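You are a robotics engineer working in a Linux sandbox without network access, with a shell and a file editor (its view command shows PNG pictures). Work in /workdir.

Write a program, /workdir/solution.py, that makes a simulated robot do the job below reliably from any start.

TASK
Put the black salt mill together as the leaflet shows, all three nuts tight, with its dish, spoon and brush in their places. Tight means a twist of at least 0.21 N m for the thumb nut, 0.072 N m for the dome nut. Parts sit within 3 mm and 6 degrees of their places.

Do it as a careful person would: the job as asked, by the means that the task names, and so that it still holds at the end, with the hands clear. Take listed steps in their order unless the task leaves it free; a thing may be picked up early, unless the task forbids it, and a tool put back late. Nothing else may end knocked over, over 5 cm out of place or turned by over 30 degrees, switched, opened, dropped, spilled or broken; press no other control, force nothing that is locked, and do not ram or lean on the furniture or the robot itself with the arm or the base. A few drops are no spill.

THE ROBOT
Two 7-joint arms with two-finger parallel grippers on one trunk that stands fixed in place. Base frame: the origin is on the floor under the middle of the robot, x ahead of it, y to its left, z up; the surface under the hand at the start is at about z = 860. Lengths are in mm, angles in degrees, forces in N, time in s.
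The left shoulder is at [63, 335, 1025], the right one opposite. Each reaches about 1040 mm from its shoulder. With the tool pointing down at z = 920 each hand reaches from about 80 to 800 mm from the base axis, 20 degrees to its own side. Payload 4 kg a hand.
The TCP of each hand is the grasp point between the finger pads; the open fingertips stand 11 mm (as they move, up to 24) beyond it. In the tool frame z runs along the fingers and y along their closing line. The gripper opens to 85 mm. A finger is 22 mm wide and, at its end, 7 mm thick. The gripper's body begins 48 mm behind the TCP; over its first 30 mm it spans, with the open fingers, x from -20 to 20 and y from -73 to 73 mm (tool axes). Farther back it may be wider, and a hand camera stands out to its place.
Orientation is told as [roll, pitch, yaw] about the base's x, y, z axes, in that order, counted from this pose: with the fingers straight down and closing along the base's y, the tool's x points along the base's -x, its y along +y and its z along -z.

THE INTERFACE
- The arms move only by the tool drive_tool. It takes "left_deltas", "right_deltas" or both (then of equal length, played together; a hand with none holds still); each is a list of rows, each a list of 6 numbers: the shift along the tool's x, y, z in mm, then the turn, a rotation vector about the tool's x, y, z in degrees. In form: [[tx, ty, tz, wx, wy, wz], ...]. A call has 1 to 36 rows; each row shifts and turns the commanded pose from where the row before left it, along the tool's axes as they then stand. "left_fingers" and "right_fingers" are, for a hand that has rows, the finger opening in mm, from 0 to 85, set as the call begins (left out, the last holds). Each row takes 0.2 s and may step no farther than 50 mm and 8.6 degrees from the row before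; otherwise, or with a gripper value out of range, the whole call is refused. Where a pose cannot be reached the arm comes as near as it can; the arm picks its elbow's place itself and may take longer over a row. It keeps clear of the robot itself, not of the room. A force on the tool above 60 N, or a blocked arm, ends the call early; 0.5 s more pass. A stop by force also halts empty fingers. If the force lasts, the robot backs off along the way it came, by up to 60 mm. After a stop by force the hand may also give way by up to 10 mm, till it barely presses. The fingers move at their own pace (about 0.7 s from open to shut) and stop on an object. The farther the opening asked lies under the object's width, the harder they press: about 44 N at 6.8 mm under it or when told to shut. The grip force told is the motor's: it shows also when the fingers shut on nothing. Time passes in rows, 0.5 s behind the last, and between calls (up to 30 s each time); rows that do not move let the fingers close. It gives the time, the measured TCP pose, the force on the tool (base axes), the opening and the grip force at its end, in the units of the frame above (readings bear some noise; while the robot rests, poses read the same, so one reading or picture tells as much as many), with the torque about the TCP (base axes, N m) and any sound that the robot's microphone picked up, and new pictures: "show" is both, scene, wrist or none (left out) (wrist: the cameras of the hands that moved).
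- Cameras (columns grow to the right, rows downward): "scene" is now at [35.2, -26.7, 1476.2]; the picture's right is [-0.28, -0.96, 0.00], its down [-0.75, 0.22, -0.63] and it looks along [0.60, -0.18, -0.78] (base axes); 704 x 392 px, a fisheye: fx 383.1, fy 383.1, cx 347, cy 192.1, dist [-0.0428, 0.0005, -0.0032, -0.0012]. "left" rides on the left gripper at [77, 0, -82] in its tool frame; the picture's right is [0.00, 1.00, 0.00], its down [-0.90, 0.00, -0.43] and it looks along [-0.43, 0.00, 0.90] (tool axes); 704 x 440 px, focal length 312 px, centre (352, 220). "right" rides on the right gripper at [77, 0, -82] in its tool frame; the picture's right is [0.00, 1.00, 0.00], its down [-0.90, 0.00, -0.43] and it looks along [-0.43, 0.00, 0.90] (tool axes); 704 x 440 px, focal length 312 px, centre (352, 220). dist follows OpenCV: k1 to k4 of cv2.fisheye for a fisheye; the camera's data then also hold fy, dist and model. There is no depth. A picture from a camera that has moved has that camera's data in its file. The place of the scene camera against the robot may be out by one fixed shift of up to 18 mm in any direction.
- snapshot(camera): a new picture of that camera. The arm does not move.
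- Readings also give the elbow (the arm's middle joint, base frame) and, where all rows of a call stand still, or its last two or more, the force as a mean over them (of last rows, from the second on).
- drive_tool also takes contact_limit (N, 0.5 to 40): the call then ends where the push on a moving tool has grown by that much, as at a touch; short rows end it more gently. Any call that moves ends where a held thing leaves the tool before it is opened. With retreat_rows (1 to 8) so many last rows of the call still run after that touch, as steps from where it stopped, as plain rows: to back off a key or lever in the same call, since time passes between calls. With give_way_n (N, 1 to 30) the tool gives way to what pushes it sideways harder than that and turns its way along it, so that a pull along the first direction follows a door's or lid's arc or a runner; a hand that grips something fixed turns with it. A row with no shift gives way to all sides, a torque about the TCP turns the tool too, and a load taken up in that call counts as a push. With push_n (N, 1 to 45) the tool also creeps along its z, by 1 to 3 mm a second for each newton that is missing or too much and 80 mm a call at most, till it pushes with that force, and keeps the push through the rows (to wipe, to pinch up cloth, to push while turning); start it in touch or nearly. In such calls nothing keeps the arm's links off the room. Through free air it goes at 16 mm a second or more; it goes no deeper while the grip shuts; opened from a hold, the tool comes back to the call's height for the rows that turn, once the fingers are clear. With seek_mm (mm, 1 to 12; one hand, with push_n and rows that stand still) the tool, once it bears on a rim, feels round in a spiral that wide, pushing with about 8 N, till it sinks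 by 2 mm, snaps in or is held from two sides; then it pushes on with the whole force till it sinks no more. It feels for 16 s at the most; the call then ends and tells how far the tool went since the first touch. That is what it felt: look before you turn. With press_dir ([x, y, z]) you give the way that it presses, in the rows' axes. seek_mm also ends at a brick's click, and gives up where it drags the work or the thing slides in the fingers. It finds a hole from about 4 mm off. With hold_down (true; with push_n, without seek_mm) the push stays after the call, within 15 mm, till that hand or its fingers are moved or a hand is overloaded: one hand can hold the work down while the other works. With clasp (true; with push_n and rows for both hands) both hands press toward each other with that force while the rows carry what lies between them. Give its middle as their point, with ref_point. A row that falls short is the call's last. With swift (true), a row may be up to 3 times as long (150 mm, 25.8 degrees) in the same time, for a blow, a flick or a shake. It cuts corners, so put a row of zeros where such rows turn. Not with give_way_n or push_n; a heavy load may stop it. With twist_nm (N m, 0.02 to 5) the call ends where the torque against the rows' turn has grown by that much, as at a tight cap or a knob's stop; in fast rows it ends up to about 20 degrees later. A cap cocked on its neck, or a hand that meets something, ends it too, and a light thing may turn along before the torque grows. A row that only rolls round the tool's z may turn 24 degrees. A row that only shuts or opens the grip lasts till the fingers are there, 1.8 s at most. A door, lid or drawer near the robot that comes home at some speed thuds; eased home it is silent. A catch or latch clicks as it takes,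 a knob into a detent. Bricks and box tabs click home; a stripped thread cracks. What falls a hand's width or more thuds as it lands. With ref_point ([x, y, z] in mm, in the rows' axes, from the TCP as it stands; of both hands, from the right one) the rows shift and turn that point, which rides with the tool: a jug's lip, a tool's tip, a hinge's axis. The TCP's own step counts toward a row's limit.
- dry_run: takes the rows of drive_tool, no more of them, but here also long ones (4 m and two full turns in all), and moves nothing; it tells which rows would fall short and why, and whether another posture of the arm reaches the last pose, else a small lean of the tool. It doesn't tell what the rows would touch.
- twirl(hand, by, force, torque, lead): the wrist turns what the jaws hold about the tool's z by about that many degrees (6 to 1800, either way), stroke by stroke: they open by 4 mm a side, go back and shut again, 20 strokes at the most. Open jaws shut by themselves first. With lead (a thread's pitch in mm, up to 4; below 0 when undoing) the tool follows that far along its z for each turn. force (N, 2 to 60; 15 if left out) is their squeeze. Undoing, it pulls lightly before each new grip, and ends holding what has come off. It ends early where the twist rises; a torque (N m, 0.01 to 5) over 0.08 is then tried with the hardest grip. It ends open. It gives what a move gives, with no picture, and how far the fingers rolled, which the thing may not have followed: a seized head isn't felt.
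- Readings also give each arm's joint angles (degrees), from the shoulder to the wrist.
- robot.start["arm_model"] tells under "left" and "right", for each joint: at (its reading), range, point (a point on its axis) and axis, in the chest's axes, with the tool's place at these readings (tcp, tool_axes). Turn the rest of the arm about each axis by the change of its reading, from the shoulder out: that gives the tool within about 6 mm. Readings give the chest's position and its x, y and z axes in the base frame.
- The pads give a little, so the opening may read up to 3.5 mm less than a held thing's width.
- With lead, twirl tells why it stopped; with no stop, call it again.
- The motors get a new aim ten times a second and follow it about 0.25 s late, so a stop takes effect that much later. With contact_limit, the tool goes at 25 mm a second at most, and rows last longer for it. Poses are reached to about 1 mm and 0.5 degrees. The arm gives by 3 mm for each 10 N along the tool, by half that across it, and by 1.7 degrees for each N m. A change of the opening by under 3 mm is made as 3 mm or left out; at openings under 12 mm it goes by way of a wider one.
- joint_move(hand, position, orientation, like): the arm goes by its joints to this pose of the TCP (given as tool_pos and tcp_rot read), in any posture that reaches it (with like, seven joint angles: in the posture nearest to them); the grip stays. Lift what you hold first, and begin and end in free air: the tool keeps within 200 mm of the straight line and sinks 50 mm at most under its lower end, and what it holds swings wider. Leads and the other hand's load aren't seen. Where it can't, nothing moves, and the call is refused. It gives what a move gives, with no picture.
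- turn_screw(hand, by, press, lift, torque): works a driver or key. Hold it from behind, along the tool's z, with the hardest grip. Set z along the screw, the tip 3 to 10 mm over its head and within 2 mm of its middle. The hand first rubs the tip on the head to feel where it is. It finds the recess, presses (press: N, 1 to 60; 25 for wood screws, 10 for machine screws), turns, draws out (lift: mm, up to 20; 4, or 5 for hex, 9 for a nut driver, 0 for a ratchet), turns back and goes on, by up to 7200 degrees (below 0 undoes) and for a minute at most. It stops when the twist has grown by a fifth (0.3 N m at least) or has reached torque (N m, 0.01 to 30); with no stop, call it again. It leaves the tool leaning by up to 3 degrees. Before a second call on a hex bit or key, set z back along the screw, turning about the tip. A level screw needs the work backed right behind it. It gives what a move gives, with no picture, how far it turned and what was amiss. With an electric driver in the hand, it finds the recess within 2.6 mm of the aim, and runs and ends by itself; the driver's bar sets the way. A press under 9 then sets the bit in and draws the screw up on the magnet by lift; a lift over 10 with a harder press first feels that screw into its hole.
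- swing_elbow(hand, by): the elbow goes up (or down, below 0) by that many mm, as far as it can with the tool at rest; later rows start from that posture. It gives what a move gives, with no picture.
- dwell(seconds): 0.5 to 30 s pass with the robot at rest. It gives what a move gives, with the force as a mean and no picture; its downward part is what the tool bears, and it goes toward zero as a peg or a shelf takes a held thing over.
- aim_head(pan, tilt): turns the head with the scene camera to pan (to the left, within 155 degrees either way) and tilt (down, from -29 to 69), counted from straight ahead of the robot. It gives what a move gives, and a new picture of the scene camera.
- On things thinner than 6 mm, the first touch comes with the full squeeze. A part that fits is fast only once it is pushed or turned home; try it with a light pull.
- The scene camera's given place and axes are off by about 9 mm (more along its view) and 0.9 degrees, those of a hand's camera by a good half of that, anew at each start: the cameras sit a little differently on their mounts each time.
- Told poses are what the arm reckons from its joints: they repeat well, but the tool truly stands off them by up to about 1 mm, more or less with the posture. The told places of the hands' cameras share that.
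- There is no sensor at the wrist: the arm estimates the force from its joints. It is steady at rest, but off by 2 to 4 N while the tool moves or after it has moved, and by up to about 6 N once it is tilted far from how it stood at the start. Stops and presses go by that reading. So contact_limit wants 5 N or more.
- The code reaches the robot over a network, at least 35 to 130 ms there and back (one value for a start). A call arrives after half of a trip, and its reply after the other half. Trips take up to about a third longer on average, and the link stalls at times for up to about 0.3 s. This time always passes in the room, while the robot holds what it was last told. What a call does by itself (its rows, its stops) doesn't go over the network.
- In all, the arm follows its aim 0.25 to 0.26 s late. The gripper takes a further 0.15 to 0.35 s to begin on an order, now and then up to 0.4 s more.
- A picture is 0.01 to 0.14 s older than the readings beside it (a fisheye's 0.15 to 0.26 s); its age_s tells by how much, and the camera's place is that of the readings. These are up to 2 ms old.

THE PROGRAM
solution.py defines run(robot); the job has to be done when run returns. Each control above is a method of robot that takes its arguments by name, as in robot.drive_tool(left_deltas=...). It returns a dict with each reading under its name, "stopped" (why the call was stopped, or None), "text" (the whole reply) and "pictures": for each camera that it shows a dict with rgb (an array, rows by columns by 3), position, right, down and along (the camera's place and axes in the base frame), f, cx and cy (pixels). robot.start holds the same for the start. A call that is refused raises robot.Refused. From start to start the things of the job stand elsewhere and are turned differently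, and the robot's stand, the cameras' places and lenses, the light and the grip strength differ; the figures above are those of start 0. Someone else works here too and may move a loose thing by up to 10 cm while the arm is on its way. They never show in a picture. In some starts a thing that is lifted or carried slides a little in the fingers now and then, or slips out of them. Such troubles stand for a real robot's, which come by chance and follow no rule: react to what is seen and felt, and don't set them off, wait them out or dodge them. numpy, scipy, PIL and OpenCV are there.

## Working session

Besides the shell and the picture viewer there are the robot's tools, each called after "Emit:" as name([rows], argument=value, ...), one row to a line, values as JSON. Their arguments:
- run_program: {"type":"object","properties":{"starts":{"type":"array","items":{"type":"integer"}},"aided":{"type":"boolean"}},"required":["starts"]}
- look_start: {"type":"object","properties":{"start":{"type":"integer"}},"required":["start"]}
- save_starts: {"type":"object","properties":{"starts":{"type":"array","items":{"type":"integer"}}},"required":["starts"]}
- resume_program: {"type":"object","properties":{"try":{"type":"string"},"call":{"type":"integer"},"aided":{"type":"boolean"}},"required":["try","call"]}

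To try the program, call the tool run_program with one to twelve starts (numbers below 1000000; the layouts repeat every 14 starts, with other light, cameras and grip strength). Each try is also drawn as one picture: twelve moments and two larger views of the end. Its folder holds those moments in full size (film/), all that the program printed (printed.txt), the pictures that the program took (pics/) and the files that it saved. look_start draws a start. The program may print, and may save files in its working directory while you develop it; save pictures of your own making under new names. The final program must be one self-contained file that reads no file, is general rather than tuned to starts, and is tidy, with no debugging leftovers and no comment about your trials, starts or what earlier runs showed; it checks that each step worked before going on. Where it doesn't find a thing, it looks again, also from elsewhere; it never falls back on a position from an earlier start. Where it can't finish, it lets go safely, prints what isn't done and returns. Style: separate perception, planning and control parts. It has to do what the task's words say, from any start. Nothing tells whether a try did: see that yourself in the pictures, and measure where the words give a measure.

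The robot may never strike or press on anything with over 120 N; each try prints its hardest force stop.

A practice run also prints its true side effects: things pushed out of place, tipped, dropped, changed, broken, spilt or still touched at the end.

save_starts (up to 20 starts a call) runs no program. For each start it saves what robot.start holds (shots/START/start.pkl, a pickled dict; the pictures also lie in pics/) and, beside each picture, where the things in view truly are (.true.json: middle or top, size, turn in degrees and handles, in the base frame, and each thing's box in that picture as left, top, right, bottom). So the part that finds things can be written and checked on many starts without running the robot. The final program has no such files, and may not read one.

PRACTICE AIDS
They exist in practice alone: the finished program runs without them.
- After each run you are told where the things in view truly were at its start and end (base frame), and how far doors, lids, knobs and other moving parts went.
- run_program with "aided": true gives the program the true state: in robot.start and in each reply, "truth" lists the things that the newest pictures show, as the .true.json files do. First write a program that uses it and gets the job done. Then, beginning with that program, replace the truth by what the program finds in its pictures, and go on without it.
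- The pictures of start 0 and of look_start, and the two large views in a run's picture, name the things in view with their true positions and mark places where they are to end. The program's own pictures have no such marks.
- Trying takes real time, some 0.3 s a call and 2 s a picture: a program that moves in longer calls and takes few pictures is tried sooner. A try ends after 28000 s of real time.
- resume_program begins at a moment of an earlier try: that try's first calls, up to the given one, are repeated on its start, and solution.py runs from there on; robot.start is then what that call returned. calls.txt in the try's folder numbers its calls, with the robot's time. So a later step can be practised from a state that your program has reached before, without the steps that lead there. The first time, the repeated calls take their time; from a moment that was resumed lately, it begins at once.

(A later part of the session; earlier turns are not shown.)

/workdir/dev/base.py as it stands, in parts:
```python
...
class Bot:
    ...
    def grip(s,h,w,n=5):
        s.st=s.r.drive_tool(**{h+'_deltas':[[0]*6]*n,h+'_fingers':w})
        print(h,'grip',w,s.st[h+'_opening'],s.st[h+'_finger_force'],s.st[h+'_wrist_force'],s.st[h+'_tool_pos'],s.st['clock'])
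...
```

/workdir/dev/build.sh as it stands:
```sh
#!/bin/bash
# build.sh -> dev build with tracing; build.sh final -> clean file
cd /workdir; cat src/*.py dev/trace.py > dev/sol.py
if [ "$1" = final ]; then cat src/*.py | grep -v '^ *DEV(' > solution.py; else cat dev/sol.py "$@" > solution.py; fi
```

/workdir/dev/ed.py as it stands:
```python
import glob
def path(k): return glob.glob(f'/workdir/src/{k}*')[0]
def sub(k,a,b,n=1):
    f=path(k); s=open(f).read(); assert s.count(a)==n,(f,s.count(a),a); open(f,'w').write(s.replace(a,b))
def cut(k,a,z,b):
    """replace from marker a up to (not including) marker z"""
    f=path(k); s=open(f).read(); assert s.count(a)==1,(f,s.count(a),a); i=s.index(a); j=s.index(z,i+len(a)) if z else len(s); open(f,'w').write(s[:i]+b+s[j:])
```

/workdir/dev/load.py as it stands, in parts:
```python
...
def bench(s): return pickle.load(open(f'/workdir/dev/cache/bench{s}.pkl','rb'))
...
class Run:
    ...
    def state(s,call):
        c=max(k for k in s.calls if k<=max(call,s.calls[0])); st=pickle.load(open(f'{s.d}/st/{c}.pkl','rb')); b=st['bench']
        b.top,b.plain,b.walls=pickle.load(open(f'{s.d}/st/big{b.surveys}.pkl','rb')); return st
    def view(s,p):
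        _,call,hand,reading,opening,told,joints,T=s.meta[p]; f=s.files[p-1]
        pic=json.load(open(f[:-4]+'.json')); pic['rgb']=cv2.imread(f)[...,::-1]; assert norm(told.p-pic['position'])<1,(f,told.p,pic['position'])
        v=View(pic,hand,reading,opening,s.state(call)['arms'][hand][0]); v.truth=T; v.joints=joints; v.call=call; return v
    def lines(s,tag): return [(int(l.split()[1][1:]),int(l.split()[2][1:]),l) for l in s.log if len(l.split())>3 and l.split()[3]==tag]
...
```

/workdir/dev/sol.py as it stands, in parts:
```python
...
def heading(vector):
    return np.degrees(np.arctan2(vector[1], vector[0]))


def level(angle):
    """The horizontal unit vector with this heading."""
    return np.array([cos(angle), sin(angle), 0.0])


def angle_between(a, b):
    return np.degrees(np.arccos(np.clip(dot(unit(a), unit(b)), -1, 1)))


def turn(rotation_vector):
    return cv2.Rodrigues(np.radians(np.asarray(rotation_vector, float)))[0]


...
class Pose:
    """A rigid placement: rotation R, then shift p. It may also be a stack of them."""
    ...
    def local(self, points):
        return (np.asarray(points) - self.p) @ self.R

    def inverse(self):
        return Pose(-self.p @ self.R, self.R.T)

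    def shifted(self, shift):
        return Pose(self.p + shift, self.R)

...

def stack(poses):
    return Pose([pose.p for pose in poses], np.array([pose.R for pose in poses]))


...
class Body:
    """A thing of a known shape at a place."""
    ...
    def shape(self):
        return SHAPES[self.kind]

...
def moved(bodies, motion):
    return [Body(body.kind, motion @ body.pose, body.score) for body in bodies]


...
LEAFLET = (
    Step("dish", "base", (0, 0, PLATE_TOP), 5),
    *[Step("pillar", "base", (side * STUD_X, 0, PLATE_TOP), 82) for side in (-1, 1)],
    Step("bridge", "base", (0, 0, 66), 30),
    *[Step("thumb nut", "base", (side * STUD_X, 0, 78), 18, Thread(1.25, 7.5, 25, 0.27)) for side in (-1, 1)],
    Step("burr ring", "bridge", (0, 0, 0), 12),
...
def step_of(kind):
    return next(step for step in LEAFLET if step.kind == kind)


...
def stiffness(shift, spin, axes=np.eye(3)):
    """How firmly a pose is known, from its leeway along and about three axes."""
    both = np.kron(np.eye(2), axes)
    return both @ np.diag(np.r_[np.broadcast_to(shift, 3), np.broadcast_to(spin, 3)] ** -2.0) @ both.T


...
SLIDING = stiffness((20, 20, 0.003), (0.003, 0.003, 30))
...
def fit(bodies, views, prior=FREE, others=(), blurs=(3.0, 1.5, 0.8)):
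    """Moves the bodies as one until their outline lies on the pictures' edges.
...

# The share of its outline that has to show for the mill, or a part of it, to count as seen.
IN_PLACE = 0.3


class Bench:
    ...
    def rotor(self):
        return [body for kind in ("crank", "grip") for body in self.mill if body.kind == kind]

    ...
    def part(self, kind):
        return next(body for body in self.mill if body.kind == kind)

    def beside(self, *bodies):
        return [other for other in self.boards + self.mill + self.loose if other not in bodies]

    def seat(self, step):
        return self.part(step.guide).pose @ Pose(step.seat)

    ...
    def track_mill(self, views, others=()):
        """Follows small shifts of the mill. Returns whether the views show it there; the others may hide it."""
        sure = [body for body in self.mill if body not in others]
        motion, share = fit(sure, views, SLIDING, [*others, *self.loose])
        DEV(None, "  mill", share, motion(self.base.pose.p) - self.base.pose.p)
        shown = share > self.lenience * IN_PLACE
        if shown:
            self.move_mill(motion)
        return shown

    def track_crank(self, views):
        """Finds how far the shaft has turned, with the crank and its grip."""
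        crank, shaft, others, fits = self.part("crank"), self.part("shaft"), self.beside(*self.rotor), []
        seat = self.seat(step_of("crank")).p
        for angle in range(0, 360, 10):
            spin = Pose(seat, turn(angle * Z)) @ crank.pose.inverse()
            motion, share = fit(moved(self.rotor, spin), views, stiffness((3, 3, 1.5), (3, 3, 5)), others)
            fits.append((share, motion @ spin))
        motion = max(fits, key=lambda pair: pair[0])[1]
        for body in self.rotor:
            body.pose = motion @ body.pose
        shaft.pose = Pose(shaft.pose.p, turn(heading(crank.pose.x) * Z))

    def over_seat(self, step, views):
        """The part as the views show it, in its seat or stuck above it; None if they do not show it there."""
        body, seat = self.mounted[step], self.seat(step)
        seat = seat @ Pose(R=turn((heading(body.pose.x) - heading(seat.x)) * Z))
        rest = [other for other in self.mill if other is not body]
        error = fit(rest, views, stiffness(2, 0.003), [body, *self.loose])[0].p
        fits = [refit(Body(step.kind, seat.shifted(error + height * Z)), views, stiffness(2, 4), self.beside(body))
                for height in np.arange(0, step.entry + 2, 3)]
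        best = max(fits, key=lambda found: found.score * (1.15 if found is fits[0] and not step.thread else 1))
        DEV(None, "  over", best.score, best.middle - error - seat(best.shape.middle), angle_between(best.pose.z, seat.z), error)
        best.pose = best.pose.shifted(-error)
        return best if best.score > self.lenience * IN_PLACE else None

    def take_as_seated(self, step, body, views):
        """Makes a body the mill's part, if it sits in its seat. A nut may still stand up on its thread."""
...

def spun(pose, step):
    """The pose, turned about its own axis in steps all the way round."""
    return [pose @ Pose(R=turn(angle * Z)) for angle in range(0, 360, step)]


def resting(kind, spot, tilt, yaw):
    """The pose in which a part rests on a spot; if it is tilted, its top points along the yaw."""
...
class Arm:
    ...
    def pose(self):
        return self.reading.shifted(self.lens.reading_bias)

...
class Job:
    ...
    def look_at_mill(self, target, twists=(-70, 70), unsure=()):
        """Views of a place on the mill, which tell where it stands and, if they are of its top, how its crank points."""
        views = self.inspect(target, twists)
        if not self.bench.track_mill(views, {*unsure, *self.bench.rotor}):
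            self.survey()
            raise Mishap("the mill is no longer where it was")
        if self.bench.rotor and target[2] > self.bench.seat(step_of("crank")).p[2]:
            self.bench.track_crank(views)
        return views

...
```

View /workdir/dev/m.png

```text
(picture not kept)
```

```bash
cd /workdir && cat src/34_fit.py src/38_detect.py
```

```text
# =============================================================================
# Perception: fitting a shape's outline to pictures
# =============================================================================

def in_sight(view, points, others):
    """Which points the view shows, behind neither the fingers nor other bodies."""
    eye = view.pose.p
    seen = view.frames(view.project(points), 4)
    seen &= ~gripper(view.opening).hides(view.tool.local(points), view.tool.local(eye))
    if seen.any():
        middle = points.mean(0)
        extent, ray = norm(points - middle).max(), unit(middle - eye)
        for other in others:
            if norm(np.cross(other.middle - eye, ray)) < extent + other.shape.radius:
                seen &= ~other.shape.hides(other.pose.local(points - 1.5 * ray), other.pose.local(eye))
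    return seen


class Trace:
    """The picture edges that lie across the outline of some bodies in one view."""

    def __init__(self, bodies, view, others, pivot, reach):
        points, tangents, weights = [], [], []
        for body in bodies:
            edges, rim = body.shape.outline(body.pose.local(view.pose.p))
            at = body.pose(edges[:, :3])
            seen = in_sight(view, at, [b for b in (*bodies, *others) if b is not body])
            points.append(at[seen])
            tangents.append(edges[seen, 3:6] @ body.pose.R.T)
            weights.append(np.where(rim[seen], 1.0, 0.5) * body.shape.step)
        self.points, self.weights = np.vstack(points), np.concatenate(weights)
        local = view.pose.local(self.points)
        self.pixels = view.project(self.points)
        along = view.project(self.points + np.vstack(tangents)) - self.pixels
        self.weights *= norm(along)
        across = unit(along[:, ::-1] * [-1, 1])
        pull = np.c_[across, -dot(across, local[:, :2]) / local[:, 2]] * view.focal / local[:, 2:]
        pull = pull @ view.pose.R.T
        self.slopes = np.c_[pull, np.radians(np.cross(self.points - pivot, pull))]
        self.offsets, self.strengths = view.edges_across(self.pixels, across, reach)


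def stiffness(shift, spin, axes=np.eye(3)):
    """How firmly a pose is known, from its leeway along and about three axes."""
    both = np.kron(np.eye(2), axes)
    return both @ np.diag(np.r_[np.broadcast_to(shift, 3), np.broadcast_to(spin, 3)] ** -2.0) @ both.T


FREE = stiffness(20, 30)
STANDING = stiffness((20, 20, 0.15), (0.1, 0.1, 30))
SLIDING = stiffness((20, 20, 0.003), (0.003, 0.003, 30))
SHIFTING = stiffness((3, 3, 0.003), 0.003)
WIDE = (5.0, 3.0, 1.5, 0.8)


def fit(bodies, views, prior=FREE, others=(), blurs=(3.0, 1.5, 0.8)):
    """Moves the bodies as one until their outline lies on the pictures' edges.

    Returns the motion and the share of the outline that has then found an edge.
    """
    pivot, x = bodies[0].middle, np.zeros(6)
    motion, share = Pose(), 0.0
    for blur in blurs if views else ():
        traces = [Trace(moved(bodies, motion), view, others, pivot + x[:3], round(2.5 * blur + 1)) for view in views]
        slopes, offsets, strengths, weights = (np.concatenate([getattr(t, name) for t in traces])
                                               for name in ("slopes", "offsets", "strengths", "weights"))
        if weights.sum() < 15:
            return motion, 0.0
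        step = np.zeros(6)
        for _ in range(8):
            gaps = offsets - (slopes @ step)[:, None]
            votes = strengths * np.exp(-0.5 * (gaps / blur) ** 2)
            share = votes.max(1) @ weights / weights.sum()
            votes *= (0.3 * weights / (votes.sum(1) + 0.2) / blur ** 2)[:, None]
            step += np.linalg.solve((slopes.T * votes.sum(1)) @ slopes + prior,
                                    slopes.T @ dot(votes, gaps) - prior @ (x + step))
        motion = motion.turned(turn(step[3:]), pivot + x[:3]).shifted(step[:3])
        x += step
    return motion, share


def refit(body, views, prior=FREE, others=(), blurs=(3.0, 1.5, 0.8)):
    motion, share = fit([body], views, prior, others, blurs)
    return Body(body.kind, motion @ body.pose, share)


# =============================================================================
# Perception: finding the parts, however they lie
# =============================================================================

# Parts that are told apart together; the plainer ones come first.
LOOKALIKES = (("bridge",), ("cover",), ("dish", "hopper"), ("pillar", "grip"), ("burr ring",), ("crank",),
              ("spoon", "brush"), ("shaft",), ("thumb nut", "dome nut", "spacer"))

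# What a fit has to score to count as that part.
LEAST_SCORE = {"bridge": 0.6, "cover": 0.5, "dish": 0.48, "hopper": 0.34, "pillar": 0.52, "grip": 0.5,
               "burr ring": 0.44, "crank": 0.5, "spoon": 0.5, "brush": 0.48, "shaft": 0.38,
               "thumb nut": 0.38, "dome nut": 0.45, "spacer": 0.45}


class Stencil:
    """Probe points of a shape as an eye sees it: on its edges, on its face and just around it."""

    COUNTS = (40, 16, 16)

    def __init__(self, shape, eye):
        edges, rim = shape.outline(eye)
        sight = unit(eye - shape.middle)
        edges = choose(edges, norm(np.cross(edges[:, 3:6], sight)) * np.where(rim, 1, 0.5), self.COUNTS[0])
        face = shape.face(eye)
        face = choose(face, face[:, 3:6] @ sight, self.COUNTS[1])
        self.points = np.vstack([edges[:, :3], face[:, :3], self._halo(shape, eye)])
        self.tangents, self.materials = edges[:, 3:6], face[:, 6].astype(int)

    def _halo(self, shape, eye):
        camera = Pose(eye, swing(Z, shape.middle - eye))
        seen, distance = camera.local(shape.cloud), norm(shape.middle - eye)
        hull = cv2.convexHull(np.float32(distance * seen[:, :2] / seen[:, 2:]))[:, 0]
        sides = np.roll(hull, -1, 0) - hull
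        ring = np.vstack([corner + spread(norm(side), 1)[:, None] * side + 5 * unit(side[::-1] * [1, -1])
                          for corner, side in zip(hull, sides)])
        return camera(choose(np.c_[ring, np.full(len(ring), distance)], np.ones(len(ring)), self.COUNTS[2]))


def choose(rows, weights, count):
    """A fixed number of the rows, spread evenly by their weights."""
    return rows[np.searchsorted(np.cumsum(weights) / weights.sum(), spread(count, 1))]


@lru_cache(maxsize=None)
def stencil(kind, polar, azimuth):
    shape = SHAPES[kind]
    return Stencil(shape, shape.middle + 280 * (sin(polar) * level(azimuth) + cos(polar) * Z))


def stencils(kind, eyes):
    """The probe points, edge tangents and materials for each eye (all in the shape's frame)."""
    shape = SHAPES[kind]
    sights = eyes - shape.middle
    polars, azimuths = 10 * np.rint(angle_between(sights, Z) / 10), heading(sights.T)
    if shape.period > 90:
        azimuths, spins = 30 * np.rint(azimuths / 30), np.eye(3)
    else:
        azimuths, spins = 0 * azimuths, Rotation.from_rotvec(-azimuths[:, None] * Z, degrees=True).as_matrix()
    chosen = [stencil(kind, *key) for key in zip(polars.tolist(), azimuths.tolist())]
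    return (np.array([s.points for s in chosen]) @ spins, np.array([s.tangents for s in chosen]) @ spins,
            np.array([s.materials for s in chosen]))


@lru_cache(maxsize=None)
def postures(kind):
    """Rotations in which a part may stand, lie or lean, and how high its middle is then."""
    shape = SHAPES[kind]
    if kind == "bridge":
        angles = grid(np.arange(0, 180, 4), (-12, -6, 0, 6, 12), (-20, 0, 20))
    elif kind == "crank":
        angles = grid(np.arange(0, 360, 9), (-16, 0, 16), (-90, -60, -22, 0, 22, 60, 90, 180))
    else:
        step = min(22.5, 400 / shape.radius)
        tilts = np.linspace(0, 180, 2 * round(90 / step) + 1)
        tilts = tilts[(tilts <= 90) | (not shape.reversible)]
        tilts = tilts[(tilts == 0) | (np.abs(tilts - 90) < 30) | (not shape.sunk)]
        angles = [(360 * k, tilt, 0) for tilt in tilts for k in spread(360 * sin(tilt), step)]
    rotations = Rotation.from_euler("ZYX", angles, degrees=True).as_matrix()
    if kind == "spoon":
        rotations = np.vstack([rotations[:None if spin % 180 == 90 else 1] @ turn(spin * Z)
                               for spin in range(0, 360, 30)])
    heights = -(rotations[:, 2] @ (shape.cloud - shape.middle).T).min(1)
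    in_hole = (rotations[:, 2, 2] > 0.999) & (shape.sunk > 0)
    return np.vstack([rotations, rotations[in_hole]]), np.r_[heights, heights[in_hole] - shape.sunk]


def match(kind, rotations, middles, shifts, view):
    """How well a view agrees with each placing of a part after each shift."""
    shape, (on_edge, on_face, around) = SHAPES[kind], Stencil.COUNTS
    points, tangents, materials = stencils(kind, shape.middle + ((view.pose.p - middles)[:, None] @ rotations)[:, 0])
    points = middles[:, None] + (points - shape.middle) @ rotations.transpose(0, 2, 1)
    pixels = view.project(points)
    along = view.project(points[:, :on_edge] + tangents @ rotations.transpose(0, 2, 1)) - pixels[:, :on_edge]
    directions = np.rint((heading(along.T).T + 90) * DIRECTIONS / 180).astype(int) % DIRECTIONS
    layers = np.c_[len(PALETTE) + directions, materials, np.full((len(points), around), shape.material)]
    weights = np.repeat([1 / on_edge, 0.5 / on_face, -0.4 / around], Stencil.COUNTS) * view.frames(pixels)
    moves = view.project(middles[0] + shifts) - view.project(middles[0])
    strides = [1, view.size[0]]
    cells = np.int32(layers * view.size.prod() + np.rint(pixels) @ strides)[..., None] + np.int32(np.rint(moves) @ strides)
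    return (np.float32(weights / 100)[:, None] @ np.float32(view.cues.take(cells, mode="clip")))[:, 0]


def guesses_at(kind, seed, views, ground, count):
    """The best few distinct placings of a part near a seed, by their rough agreement with the views."""
    shape, (rotations, heights) = SHAPES[kind], postures(kind)
    levels = ground.levels_near(seed, shape.radius + 6)
    rotations = np.tile(rotations, (len(levels), 1, 1))
    middles = grid(seed[:1], seed[1:2], (levels[:, None] + heights).ravel())
    shifts = grid(*[np.arange(-15, 16, 3)] * 2, [0])
    scores, kept = 0, np.arange(len(middles))
    for number, view in enumerate(views):
        scores = scores + match(kind, rotations[kept], middles[kept], shifts, view) / len(views)
        if number:
            best = np.argsort(-scores.max(1))[:max(60, len(kept) // 3)]
            scores, kept = scores[best], kept[best]
    return distinct([Body(kind, Pose(middles[k] + shifts[row.argmax()], rotations[k]) @ Pose(-shape.middle), row.max())
                     for row, k in zip(scores, kept)], count)


def distinct(bodies, count, angle=35):
    """The best few of the bodies that differ in place or turn."""
    kept = []
    for body in sorted(bodies, key=by_score, reverse=True):
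        if len(kept) < count and not any(alike(body, other, angle) for other in kept):
            kept.append(body)
    return kept


def alike(body, other, angle=35):
    return norm(body.middle - other.middle) < 6 and turn_between(body.kind, body.pose, other.pose) < angle


def turn_between(kind, pose, other):
    """By how much two poses of a part differ in turn, as far as it shows."""
    shape = SHAPES[kind]
    tilt = abs(wrap(angle_between(pose.z, other.z), 180 if shape.reversible else 360))
    return max(tilt, abs(wrap(angle_between(pose.x, other.x), shape.period)) if shape.period else 0)


def likeness(body, views, others):
    """How much the body's face has its materials' colours, and its surroundings have not."""
    inside, outside, (on_edge, on_face, _) = [0], [0], Stencil.COUNTS
    for view in views:
        points, _, materials = stencils(body.kind, body.pose.local(view.pose.p)[None])
        points = body.pose(points[0, on_edge:])
        seen = in_sight(view, points, others) & view.shows(points)
        layers = np.r_[materials[0], np.full(len(points) - on_face, body.shape.material)]
        columns, rows = np.rint(view.project(points[seen])).astype(int).T
        values = list(view.cues[layers[seen], rows, columns] / 100)
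        inside += values[:seen[:on_face].sum()]
        outside += values[seen[:on_face].sum():]
    return np.mean(inside) - np.mean(outside)


def stood_up(body, ground):
    """The body set level on the surface under it, or None if it is not nearly so."""
    shape, pose = body.shape, body.pose
    if shape.reversible and body.tilt > 90:
        pose = pose.turned(turn(180 * pose.x), body.middle)
    pose_before, pose = pose, pose.turned(swing(pose.z, Z * np.sign(pose.z[2])), body.middle)
    levels = ground.levels_near(body.middle, shape.radius)
    drops = np.r_[levels, levels[levels > ground.table] - shape.sunk] - pose(shape.cloud)[:, 2].min()
    stood = Body(body.kind, pose.shifted(min(drops, key=abs) * Z))
    rests = -shape.sunk - 3 < ground.clearance(stood.cloud).min() < 1
    return stood if rests and norm(stood.cloud - pose_before(shape.cloud)).max() < 4.5 else None


def settle(guess, views, ground, others):
    """A guess fitted to the views, and scored by its edges, its colours and how well it rests."""
    body = refit(guess, views, FREE, others)
    stood = stood_up(body, ground)
    if stood:
        stood = refit(stood, views, STANDING, others, blurs=(1.5, 0.8))
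        body = stood if stood.score > 0.8 * body.score else body
    hover = ground.clearance(body.cloud).min() if body is not stood else 0
    body.score += 0.3 * likeness(body, views, others) - np.clip(0.05 * (abs(hover) - 1.5), 0, 0.15)
    body.score *= ground.clearance(body.middle) > 0
    return body


class Scan:
    """A set of views, and what they show of each cell of the table."""

    def __init__(self, views, ground):
        self.views, self.ground, self._cues = views, ground, {}

    def chart(self, layer_of, lift):
        points = Chart.points(ndimage.uniform_filter(self.ground.height, 5) + lift)
        shown = np.array([view.shows(points) & (norm(points - view.pose.p) < 500) for view in self.views])
        return majority([sample(np.float32(layer_of(view)), view.project(points)) for view in self.views], shown)

    def table_top(self):
        """The cells that the table covers."""
        wooden = self.chart(lambda view: view.cues[[TABLE, PALE, BRASS]].sum(0), 0) > 50
        patches = ndimage.label(ndimage.binary_opening(wooden, iterations=2))[0]
        largest = np.uint8(patches == np.bincount(patches[patches > 0]).argmax())
        return cv2.fillConvexPoly(largest, cv2.convexHull(cv2.findNonZero(largest)), 1) > 0

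    def cue(self, material):
        """Where there seems to be a thing of this material."""
        if material not in self._cues:
            layer = self.chart(lambda view: view.cues[material] / 100 * (0.1 + view.busy / 255), 9)
            self._cues[material] = cv2.GaussianBlur(layer, (0, 0), 1.2)
        return self._cues[material]

    def seeds(self, kind, region, count):
        cue, points = self.cue(SHAPES[kind].material) * region, Chart.points(self.ground.height + 10)
        for _ in range(count):
            if cue.max() < 0.05:
                return
            seed = points[np.unravel_index(cue.argmax(), cue.shape)]
            cue[norm(points[..., :2] - seed[:2]) < 20] = 0
            yield seed

    def candidates(self, kind, seeds, known, tries):
        """Fitted placings of a part near the seeds, best first."""
        def best_at(places):
            near = [(place, nearest_views(self.views, place, 6)) for place in places]
            return [guess for place, views in near if len(views) > 1
                    for guess in guesses_at(kind, place, views, self.ground, 4) if not overlaps(guess, known)]

        guesses = distinct(best_at(seeds), tries)
        guesses = distinct(guesses + best_at(guess.middle for guess in distinct(guesses, 3, 360)), tries)
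        others = {*self.ground.slabs, *known}
        return distinct([settle(guess, nearest_views(self.views, guess.middle, 7), self.ground, others)
                         for guess in guesses if guess.score > 0.3 * guesses[0].score], tries)

    def find(self, kinds, region, known, lenience, seeds=24, tries=14):
        """As many of the listed parts as show in the region, beside the known bodies."""
        found = []
        for group in LOOKALIKES:
            wanted = [kind for kind in kinds if kind in group]
            taken = clouds(body for body in known + found if body not in self.ground.slabs)
            free, options = region & (Chart.distance_to(taken) > 4), {}
            for kind in set(wanted):
                fits = self.candidates(kind, self.seeds(kind, free, seeds), known + found, tries)
                options[kind] = distinct([body for body in fits if body.score > lenience * LEAST_SCORE[kind]], 5, 360)
            found += best_together([options[kind] for kind in wanted])
        return found


def best_together(options, taken=()):
    """One body or none from each list, such that none overlap and their scores add up highest."""
    if not options:
        return list(taken)
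    ways = [best_together(options[1:], (*taken, body)) for body in options[0] if not overlaps(body, taken)]
    return max([*ways, best_together(options[1:], taken)], key=lambda way: sum(body.score - 0.25 for body in way))


def overlaps(body, others):
    """Whether the body takes up room that one of the others does."""
    def within(a, b):
        if b.kind == "base":
            return norm(np.abs(b.pose.local(a.middle)) - (CUP_X, CUP_Y, PLATE_TOP + 9)) < 12
        gaps = np.abs(b.pose.local(a.cloud) - b.shape.middle) / (b.shape.high - b.shape.middle)
        return np.mean((gaps.max(1) < 1) & ((norm(gaps[:, :2]) < 1) | (b.shape.period > 90))) > 0.2

    return any(within(body, other) or within(other, body) for other in others
               if other.kind != "board" and norm(body.middle - other.middle) < body.shape.radius + other.shape.radius)
```

```bash
cd /workdir/dev && export OMP_NUM_THREADS=1 OPENBLAS_NUM_THREADS=1 && cat margins.py && python3 margins.py 019 && cat > t31.py <<'E'
from load import *
# score of over_seat for the parts that are NOT yet there, and of a displaced mill
for name in sys.argv[1:]:
    r=Run(name); D=r.lines('DONE'); out=[]; ms=[]
    for (c,p,l),st in zip(D,LEAFLET[1:]):
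        B=r.state(c)['bench']; V=[r.view(p-1),r.view(p)]; B.lenience=0
        if st in B.mounted: continue
        rng=np.random.default_rng(c); sh=rng.uniform(12,60)*level(rng.uniform(0,360))
        ms.append(fit(moved(B.mill,Pose(sh)),V[1:],SLIDING,B.loose)[1])
        B.mounted[st]=Body(st.kind,B.seat(st)); b=B.over_seat(st,V)
        out.append(f'{st.kind[:5]} {b.score if b else 0:.2f}')
    print(name,*out,'| moved mill',np.sort(ms)[-3:],flush=True)
E
python3 t31.py 019_start26 019_start17 019_start18 017_start16 & python3 t31.py 019_start23 019_start20 017_start19 016_start27; wait
```

```text
import sys,re,glob,collections
D=collections.defaultdict(list)
for f in [g for a in sys.argv[1:] for g in glob.glob(f'/workdir/runs/{a}*/log.txt')]:
    kind=None; L=open(f).read().split('\n')
    for i,l in enumerate(L):
        w=l.split()
        m=re.match(r'      ([a-z ]+)\[.* t(\d+).* s([\d.]+)',l.split('(true')[0])
        if m: D['survey '+m[1]].append(float(m[3])); continue
        if len(w)<5: continue
        if w[3]=='PLAN': kind=' '.join(w[4:w.index('left' if 'left' in w else 'right')])
        if w[3]=='recognise': m=re.search(r'recognise ([a-z ]+)\[.*? s(-?[\d.]+)',l); D['recog '+m[1]].append(float(m[2]))
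        if w[3]=='mill': D['mill '+('1view' if 'hover' in L[i+1] or 'twirl' in L[i+1] else '2view')].append(float(w[4]))
        if w[3]=='pre': D['pre '+kind].append(float(w[-2]))
        if w[3]=='over':
            m=next((re.search(r'(DONE|TIGHT.*?|UNSEATED) ([a-z ]+)\[',x) for x in L[i:] if re.search('DONE|TIGHT|UNSEATED',x)),None)
            if m: D['over '+m[2]].append(float(w[4]))
for k in sorted(D): v=sorted(D[k]); print(f'{k:18s} n{len(v):4d} low',v[:6],'med',v[len(v)//2])
mill 1view         n 177 low [0.28, 0.32, 0.34, 0.35, 0.38, 0.39] med 0.55
mill 2view         n 128 low [0.23, 0.33, 0.33, 0.33, 0.34, 0.35] med 0.45
over bridge        n   5 low [0.58, 0.62, 0.66, 0.7, 0.76] med 0.66
over brush         n   8 low [0.44, 0.46, 0.46, 0.46, 0.48, 0.48] med 0.48
over burr ring     n   5 low [0.6, 0.63, 0.64, 0.64, 0.64] med 0.64
over cover         n   5 low [0.45, 0.53, 0.55, 0.56, 0.58] med 0.55
over crank         n   5 low [0.52, 0.53, 0.53, 0.57, 0.58] med 0.53
over dish          n   5 low [0.41, 0.51, 0.52, 0.53, 0.55] med 0.52
over dome nut      n   8 low [0.54, 0.56, 0.58, 0.58, 0.6, 0.61] med 0.6
over grip          n  10 low [0.21, 0.5, 0.52, 0.53, 0.54, 0.54] med 0.54
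over hopper        n   5 low [0.43, 0.49, 0.49, 0.49, 0.51] med 0.49
over pillar        n  10 low [0.51, 0.54, 0.55, 0.56, 0.56, 0.57] med 0.57
over shaft         n   5 low [0.49, 0.5, 0.5, 0.5, 0.52] med 0.5
over spacer        n   5 low [0.5, 0.53, 0.56, 0.57, 0.58] med 0.56
over spoon         n   8 low [0.48, 0.48, 0.49, 0.52, 0.55, 0.56] med 0.55
over thumb nut     n  20 low [0.55, 0.56, 0.57, 0.6, 0.61, 0.62] med 0.65
pre bridge         n  12 low [0.4, 0.48, 0.61, 0.63, 0.64, 0.64] med 0.65
pre brush          n   8 low [0.3, 0.34, 0.39, 0.4, 0.43, 0.43] med 0.43
pre burr ring      n  12 low [0.51, 0.53, 0.54, 0.54, 0.56, 0.57] med 0.57
pre cover          n  10 low [0.55, 0.57, 0.63, 0.65, 0.7, 0.71] med 0.71
pre crank          n  16 low [0.4, 0.45, 0.57, 0.59, 0.61, 0.62] med 0.69
pre dish           n  14 low [0.53, 0.53, 0.53, 0.57, 0.57, 0.59] med 0.62
pre dome nut       n   8 low [0.59, 0.6, 0.61, 0.63, 0.67, 0.68] med 0.67
pre grip           n  10 low [0.62, 0.64, 0.65, 0.67, 0.68, 0.68] med 0.68
pre hopper         n  16 low [0.33, 0.39, 0.39, 0.41, 0.49, 0.5] med 0.52
pre pillar         n  26 low [0.53, 0.53, 0.58, 0.63, 0.64, 0.65] med 0.68
pre shaft          n  12 low [0.31, 0.32, 0.33, 0.37, 0.39, 0.39] med 0.4
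pre spacer         n  10 low [0.52, 0.53, 0.54, 0.56, 0.57, 0.59] med 0.59
pre spoon          n  16 low [0.37, 0.43, 0.44, 0.46, 0.46, 0.47] med 0.49
pre thumb nut      n  32 low [0.05, 0.43, 0.48, 0.48, 0.5, 0.51] med 0.66
recog bridge       n   6 low [0.77, 0.86, 0.86, 0.9, 0.94, 0.96] med 0.9
recog brush        n   4 low [0.6, 0.68, 0.72, 0.72] med 0.72
recog burr ring    n   6 low [0.64, 0.64, 0.65, 0.67, 0.68, 0.74] med 0.67
recog cover        n   5 low [0.73, 0.83, 0.84, 0.87, 0.9] med 0.84
recog crank        n   8 low [0.62, 0.7, 0.74, 0.79, 0.8, 0.8] med 0.8
recog dish         n   7 low [0.69, 0.71, 0.72, 0.72, 0.76, 0.79] med 0.72
recog dome nut     n   4 low [0.73, 0.79, 0.8, 0.93] med 0.8
recog grip         n  10 low [0.2, 0.21, 0.24, 0.24, 0.25, 0.83] med 0.83
recog hopper       n   8 low [0.45, 0.45, 0.49, 0.5, 0.53, 0.56] med 0.53
recog pillar       n  15 low [0.74, 0.75, 0.84, 0.84, 0.86, 0.88] med 0.88
recog shaft        n   7 low [0.45, 0.5, 0.58, 0.59, 0.59, 0.61] med 0.59
recog spacer       n   5 low [0.7, 0.71, 0.77, 0.77, 0.78] med 0.77
recog spoon        n   9 low [0.0, 0.7, 0.71, 0.72, 0.76, 0.77] med 0.76
recog thumb nut    n  17 low [0.11, 0.51, 0.54, 0.56, 0.59, 0.66] med 0.78
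survey base        n  11 low [0.62, 0.64, 0.67, 0.68, 0.68, 0.68] med 0.68
survey board       n  22 low [0.58, 0.69, 0.69, 0.71, 0.72, 0.72] med 0.8
survey bridge      n  11 low [0.55, 0.55, 0.55, 0.55, 0.55, 0.55] med 0.55
survey brush       n  11 low [0.65, 0.68, 0.68, 0.69, 0.7, 0.7] med 0.7
survey burr ring   n  11 low [0.63, 0.63, 0.63, 0.63, 0.63, 0.63] med 0.63
survey cover       n  11 low [0.41, 0.41, 0.41, 0.41, 0.41, 0.41] med 0.41
survey crank       n  11 low [0.53, 0.53, 0.53, 0.53, 0.53, 0.53] med 0.53
survey dish        n  11 low [0.32, 0.32, 0.32, 0.32, 0.32, 0.32] med 0.32
survey dome nut    n  11 low [0.71, 0.82, 0.83, 0.9, 0.91, 0.93] med 0.93
survey grip        n   5 low [0.85, 0.91, 0.96, 0.99, 1.0] med 0.96
survey hopper      n  11 low [0.28, 0.28, 0.28, 0.28, 0.28, 0.28] med 0.28
survey pillar      n  22 low [0.44, 0.44, 0.44, 0.44, 0.44, 0.44] med 0.46
survey shaft       n  11 low [0.47, 0.47, 0.47, 0.47, 0.47, 0.47] med 0.47
survey spacer      n  11 low [0.55, 0.55, 0.55, 0.55, 0.55, 0.55] med 0.55
survey spoon       n  11 low [0.7, 0.74, 0.75, 0.75, 0.76, 0.76] med 0.76
survey thumb nut   n  22 low [0.43, 0.45, 0.45, 0.45, 0.45, 0.45] med 0.56
019_start26 pilla 0.11 pilla 0.23 bridg 0.10 thumb 0.14 thumb 0.12 burr  0.15 shaft 0.08 hoppe 0.08 cover 0.21 space 0.11 crank 0.12 grip 0.09 dome  0.18 spoon 0.14 brush 0.10 | moved mill [0.14 0.16 0.19]
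019_start23 pilla 0.10 pilla 0.15 bridg 0.13 thumb 0.16 thumb 0.64 burr  0.13 shaft 0.14 hoppe 0.11 cover 0.29 space 0.11 crank 0.15 grip 0.12 dome  0.16 spoon 0.10 brush 0.15 | moved mill [0.14 0.14 0.2 ]
019_start20 pilla 0.16 pilla 0.00 bridg 0.08 thumb 0.13 thumb 0.12 burr  0.14 shaft 0.10 hoppe 0.14 cover 0.31 space 0.14 crank 0.12 grip 0.10 | moved mill [0.17 0.2  0.21]
019_start17 pilla 0.13 pilla 0.00 bridg 0.09 thumb 0.12 thumb 0.00 burr  0.16 shaft 0.08 hoppe 0.13 cover 0.28 space 0.11 crank 0.11 grip 0.12 dome  0.14 spoon 0.16 brush 0.12 | moved mill [0.08 0.11 0.12]
017_start19 pilla 0.09 pilla 0.33 bridg 0.16 thumb 0.09 thumb 0.14 burr  0.12 shaft 0.10 hoppe 0.09 cover 0.30 space 0.12 crank 0.10 grip 0.10 dome  0.14 spoon 0.16 brush 0.13 | moved mill [0.08 0.15 0.19]
019_start18 pilla 0.10 pilla 0.18 bridg 0.20 thumb 0.09 thumb 0.17 burr  0.17 shaft 0.11 hoppe 0.11 cover 0.31 space 0.12 crank 0.10 grip 0.08 dome  0.11 spoon 0.11 brush 0.12 | moved mill [0.15 0.17 0.18]
016_start27 pilla 0.12 pilla 0.42 bridg 0.07 thumb 0.08 thumb 0.16 burr  0.12 shaft 0.11 hoppe 0.09 cover 0.23 space 0.12 crank 0.11 grip 0.10 dome  0.26 spoon 0.24 brush 0.12 | moved mill [0.11 0.13 0.23]
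017_start16 pilla 0.09 pilla 0.24 bridg 0.20 thumb 0.13 thumb 0.13 burr  0.14 shaft 0.10 hoppe 0.11 cover 0.29 space 0.12 crank 0.11 grip 0.09 dome  0.14 spoon 0.20 brush 0.13 | moved mill [0.13 0.14 0.15]
```

```bash
cd /workdir/dev && export OMP_NUM_THREADS=1 OPENBLAS_NUM_THREADS=1 && python3 - <<'E'
from ed import *
sub('39','''# The share of its outline that has to show for the mill, or a part of it, to count as seen.
IN_PLACE = 0.3
''','''# The share of its outline that has to show for the mill, and for one of its parts, to count as seen.
MILL_SHOWS, PART_SHOWS = 0.27, 0.35
''')
sub('39','shown = share > self.lenience * IN_PLACE','shown = share > self.lenience * MILL_SHOWS')
sub('39','best.score > self.lenience * IN_PLACE','best.score > self.lenience * PART_SHOWS')
cut('39','    def track_crank(self, views):','        motion = max(fits','''    def track_crank(self, views, unsure):
        """Finds how far the shaft has turned, by the crank and, unless its place is unsure, the grip."""
        crank, shaft, fits = self.part("crank"), self.part("shaft"), []
        sure = [body for body in self.rotor if body is crank or body not in unsure]
        for start in spun(Pose(self.seat(step_of("crank")).p), 10):
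            spin = start @ crank.pose.inverse()
            others = self.beside(*self.rotor) + moved(self.rotor[len(sure):], spin)
            motion, share = fit(moved(sure, spin), views, stiffness((3, 3, 1.5), (3, 3, 5)), others)
            fits.append((share, motion @ spin))
''')
sub('70','self.bench.track_crank(views)','self.bench.track_crank(views, unsure)')
# spun belongs to geometry
s='''def spun(pose, step):
    """The pose, turned about its own axis in steps all the way round."""
    return [pose @ Pose(R=turn(angle * Z)) for angle in range(0, 360, step)]


'''
sub('44',s,'')
sub('10','def stack(poses):',s+'def stack(poses):')
E
./build.sh; cat > t32.py <<'E'
from load import *
# replay of grip seat checks
st=step_of('grip')
def check(r,c,ps):
    B=r.state(c)['bench']; V=[r.view(p) for p in ps]
    if st not in B.mounted: B.mounted[st]=Body('grip',B.seat(st).shifted((2.7,3.7,-6)))
    g=B.mounted[st]; B.track_mill(V,{g,*B.rotor}); B.track_crank(V,[g]); b=B.over_seat(st,V); k=B.part('crank'); s=B.seat(st)
    T=[(t['tilt'],t['yaw']) for v in V for t in v.truth if t['name']=='iron crank'][:1]
    print(r.d[-11:],ps,f'crank t{k.tilt:.1f} y{heading(k.pose.x):.1f}',T,b and f'{b.score:.2f} {s.local(b.middle)-b.shape.middle} {angle_between(b.pose.z,s.z):.1f}',b and B.take_as_seated(st,b,V),flush=True)
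if sys.argv[1]=='a':
    r=Run('019_start20'); check(r,819,(182,183)); check(r,819,(184,185,186))
for name in sys.argv[2:]:
    r=Run(name)
    for c,p,l in r.lines('DONE'):
        if 'DONE grip' in l: check(r,c,(p-1,p))
E
python3 t32.py a 019_start26 019_start17 016_start21 & python3 t32.py b 019_start18 019_start23 017_start16 017_start19; wait
```

```text
019_start18 (217, 218) crank t4.9 y12.3 [(4, 12.0)] 0.56 [0.11 0.14 1.12] 0.4 True
019_start20 (182, 183) crank t5.0 y-0.2 [(5, 0.0)] 0.63 [0.09 0.01 0.76] 0.8 True
019_start18 (272, 273) crank t2.3 y-92.8 [(0, -92.0)] 0.51 [0.22 1.15 2.1 ] 2.2 True
019_start20 (184, 185, 186) crank t5.2 y-0.2 [(5, 0.0)] 0.59 [0.24 0.78 0.92] 1.4 True
019_start23 (170, 171) crank t4.7 y-176.7 [(4, -177.0)] 0.52 [0.3  0.62 1.72] 1.9 True
019_start26 (228, 229) crank t4.4 y33.2 [(4, 33.0)] 0.54 [ 0.39 -0.02  2.24] 0.6 True
019_start23 (215, 216) crank t9.4 y-22.5 [(0, -22.0)] 0.53 [0.91 4.74 1.77] 9.2 False
019_start26 (308, 309) crank t2.5 y174.6 [(0, 174.0)] 0.54 [ 0.27 -0.99  1.7 ] 2.9 True
019_start17 (196, 197) crank t4.6 y-144.6 [(5, -145.0)] 0.59 [0.26 0.52 1.02] 1.1 True
019_start17 (241, 242) crank t0.8 y-88.1 [(0, -88.0)] 0.61 [0.24 0.61 1.17] 0.6 TrueTraceback (most recent call last):
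  File "/workdir/dev/t32.py", line 15, in <module>
    if 'DONE grip' in l: check(r,c,(p-1,p))
                         ~~~~~^^^^^^^^^^^^^
  File "/workdir/dev/t32.py", line 7, in check
    g=B.mounted[st]; B.track_mill(V,{g,*B.rotor}); B.track_crank(V,[g]); b=B.over_seat(st,V); k=B.part('crank'); s=B.seat(st)
                     ~~~~~~~~~~~~^^^^^^^^^^^^^^^^
  File "/workdir/dev/sol.py", line 1399, in track_mill
    shown = share > self.lenience * MILL_SHOWS
                    ^^^^^^^^^^^^^
AttributeError: 'Bench' object has no attribute 'lenience'
Traceback (most recent call last):
  File "/workdir/dev/t32.py", line 15, in <module>
    if 'DONE grip' in l: check(r,c,(p-1,p))
                         ~~~~~^^^^^^^^^^^^^
  File "/workdir/dev/t32.py", line 7, in check
    g=B.mounted[st]; B.track_mill(V,{g,*B.rotor}); B.track_crank(V,[g]); b=B.over_seat(st,V); k=B.part('crank'); s=B.seat(st)
                     ~~~~~~~~~~~~^^^^^^^^^^^^^^^^
  File "/workdir/dev/sol.py", line 1399, in track_mill
    shown = share > self.lenience * MILL_SHOWS
                    ^^^^^^^^^^^^^
AttributeError: 'Bench' object has no attribute 'lenience'
```

```bash
cd /workdir/dev && export OMP_NUM_THREADS=1 OPENBLAS_NUM_THREADS=1 && python3 - <<'E'
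from ed import *
cut('39','    def track_crank(self, views, unsure):','        motion = max(fits','''    def track_crank(self, views):
        """Finds how far the shaft has turned, with the crank and the grip on its pin."""
        crank, shaft, others, fits = self.part("crank"), self.part("shaft"), self.beside(*self.rotor), []
        for grip in self.rotor[1:]:
            grip.pose = self.seat(step_of("grip"))
        for start in spun(Pose(self.seat(step_of("crank")).p), 10):
            spin = start @ crank.pose.inverse()
            motion, share = fit(moved(self.rotor, spin), views, stiffness((3, 3, 1.5), (3, 3, 5)), others)
            fits.append((share, motion @ spin))
''')
sub('70','self.bench.track_crank(views, unsure)','self.bench.track_crank(views)')
E
./build.sh; sed -i 's/B.track_crank(V,\[g\])/B.track_crank(V)/; s/V=\[r.view(p) for p in ps\]/V=[r.view(p) for p in ps]; B.lenience=1/' t32.py
python3 t32.py a 019_start26 019_start17 016_start21 > /tmp/a.txt & python3 t32.py b 019_start18 019_start23 017_start16 017_start19; wait; cat /tmp/a.txt
```

```text
019_start18 (217, 218) crank t4.4 y12.3 [(4, 12.0)] 0.56 [0.16 0.05 0.63] 0.5 True
019_start18 (272, 273) crank t0.6 y-92.5 [(0, -92.0)] 0.51 [0.15 0.12 0.86] 0.7 True
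019_start23 (170, 171) crank t4.2 y-176.6 [(4, -177.0)] 0.52 [ 0.29 -0.39  1.53] 1.0 True
019_start23 (215, 216) crank t0.9 y-22.3 [(0, -22.0)] 0.52 [0.27 0.19 1.21] 1.0 True
017_start16 (215, 216) crank t4.2 y16.3 [(5, 16.0)] 0.62 [ 0.26 -0.03  0.95] 0.2 True
017_start16 (260, 261) crank t0.8 y144.4 [(0, 144.0)] 0.60 [ 0.4  -0.25  1.24] 0.6 True
017_start19 (194, 195) crank t4.3 y59.9 [(4, 60.0)] 0.60 [0.19 0.   0.78] 0.3 True
017_start19 (236, 237) crank t0.6 y-153.0 [(0, -153.0)] 0.45 [0.03 0.08 0.26] 0.6 True
019_start20 (182, 183) crank t4.6 y-0.2 [(5, 0.0)] 0.64 [0.08 0.04 0.43] 0.7 True
019_start20 (184, 185, 186) crank t4.6 y-0.1 [(5, 0.0)] 0.59 [0.14 0.08 0.67] 0.3 True
019_start26 (228, 229) crank t3.9 y33.2 [(4, 33.0)] 0.55 [ 0.37 -0.19  1.54] 0.4 True
019_start26 (308, 309) crank t0.9 y174.6 [(0, 174.0)] 0.53 [0.21 0.13 1.41] 0.7 True
019_start17 (196, 197) crank t4.5 y-144.5 [(5, -145.0)] 0.59 [0.14 0.05 0.87] 0.2 True
019_start17 (241, 242) crank t0.6 y-88.0 [(0, -88.0)] 0.60 [0.06 0.1  0.59] 1.0 True
016_start21 (218, 219) crank t4.0 y-116.6 [(4, -117.0)] 0.68 [0.17 0.08 0.26] 0.7 True
016_start21 (263, 264) crank t0.7 y53.3 [(0, 53.0)] 0.65 [0.16 0.03 0.59] 0.7 True
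```

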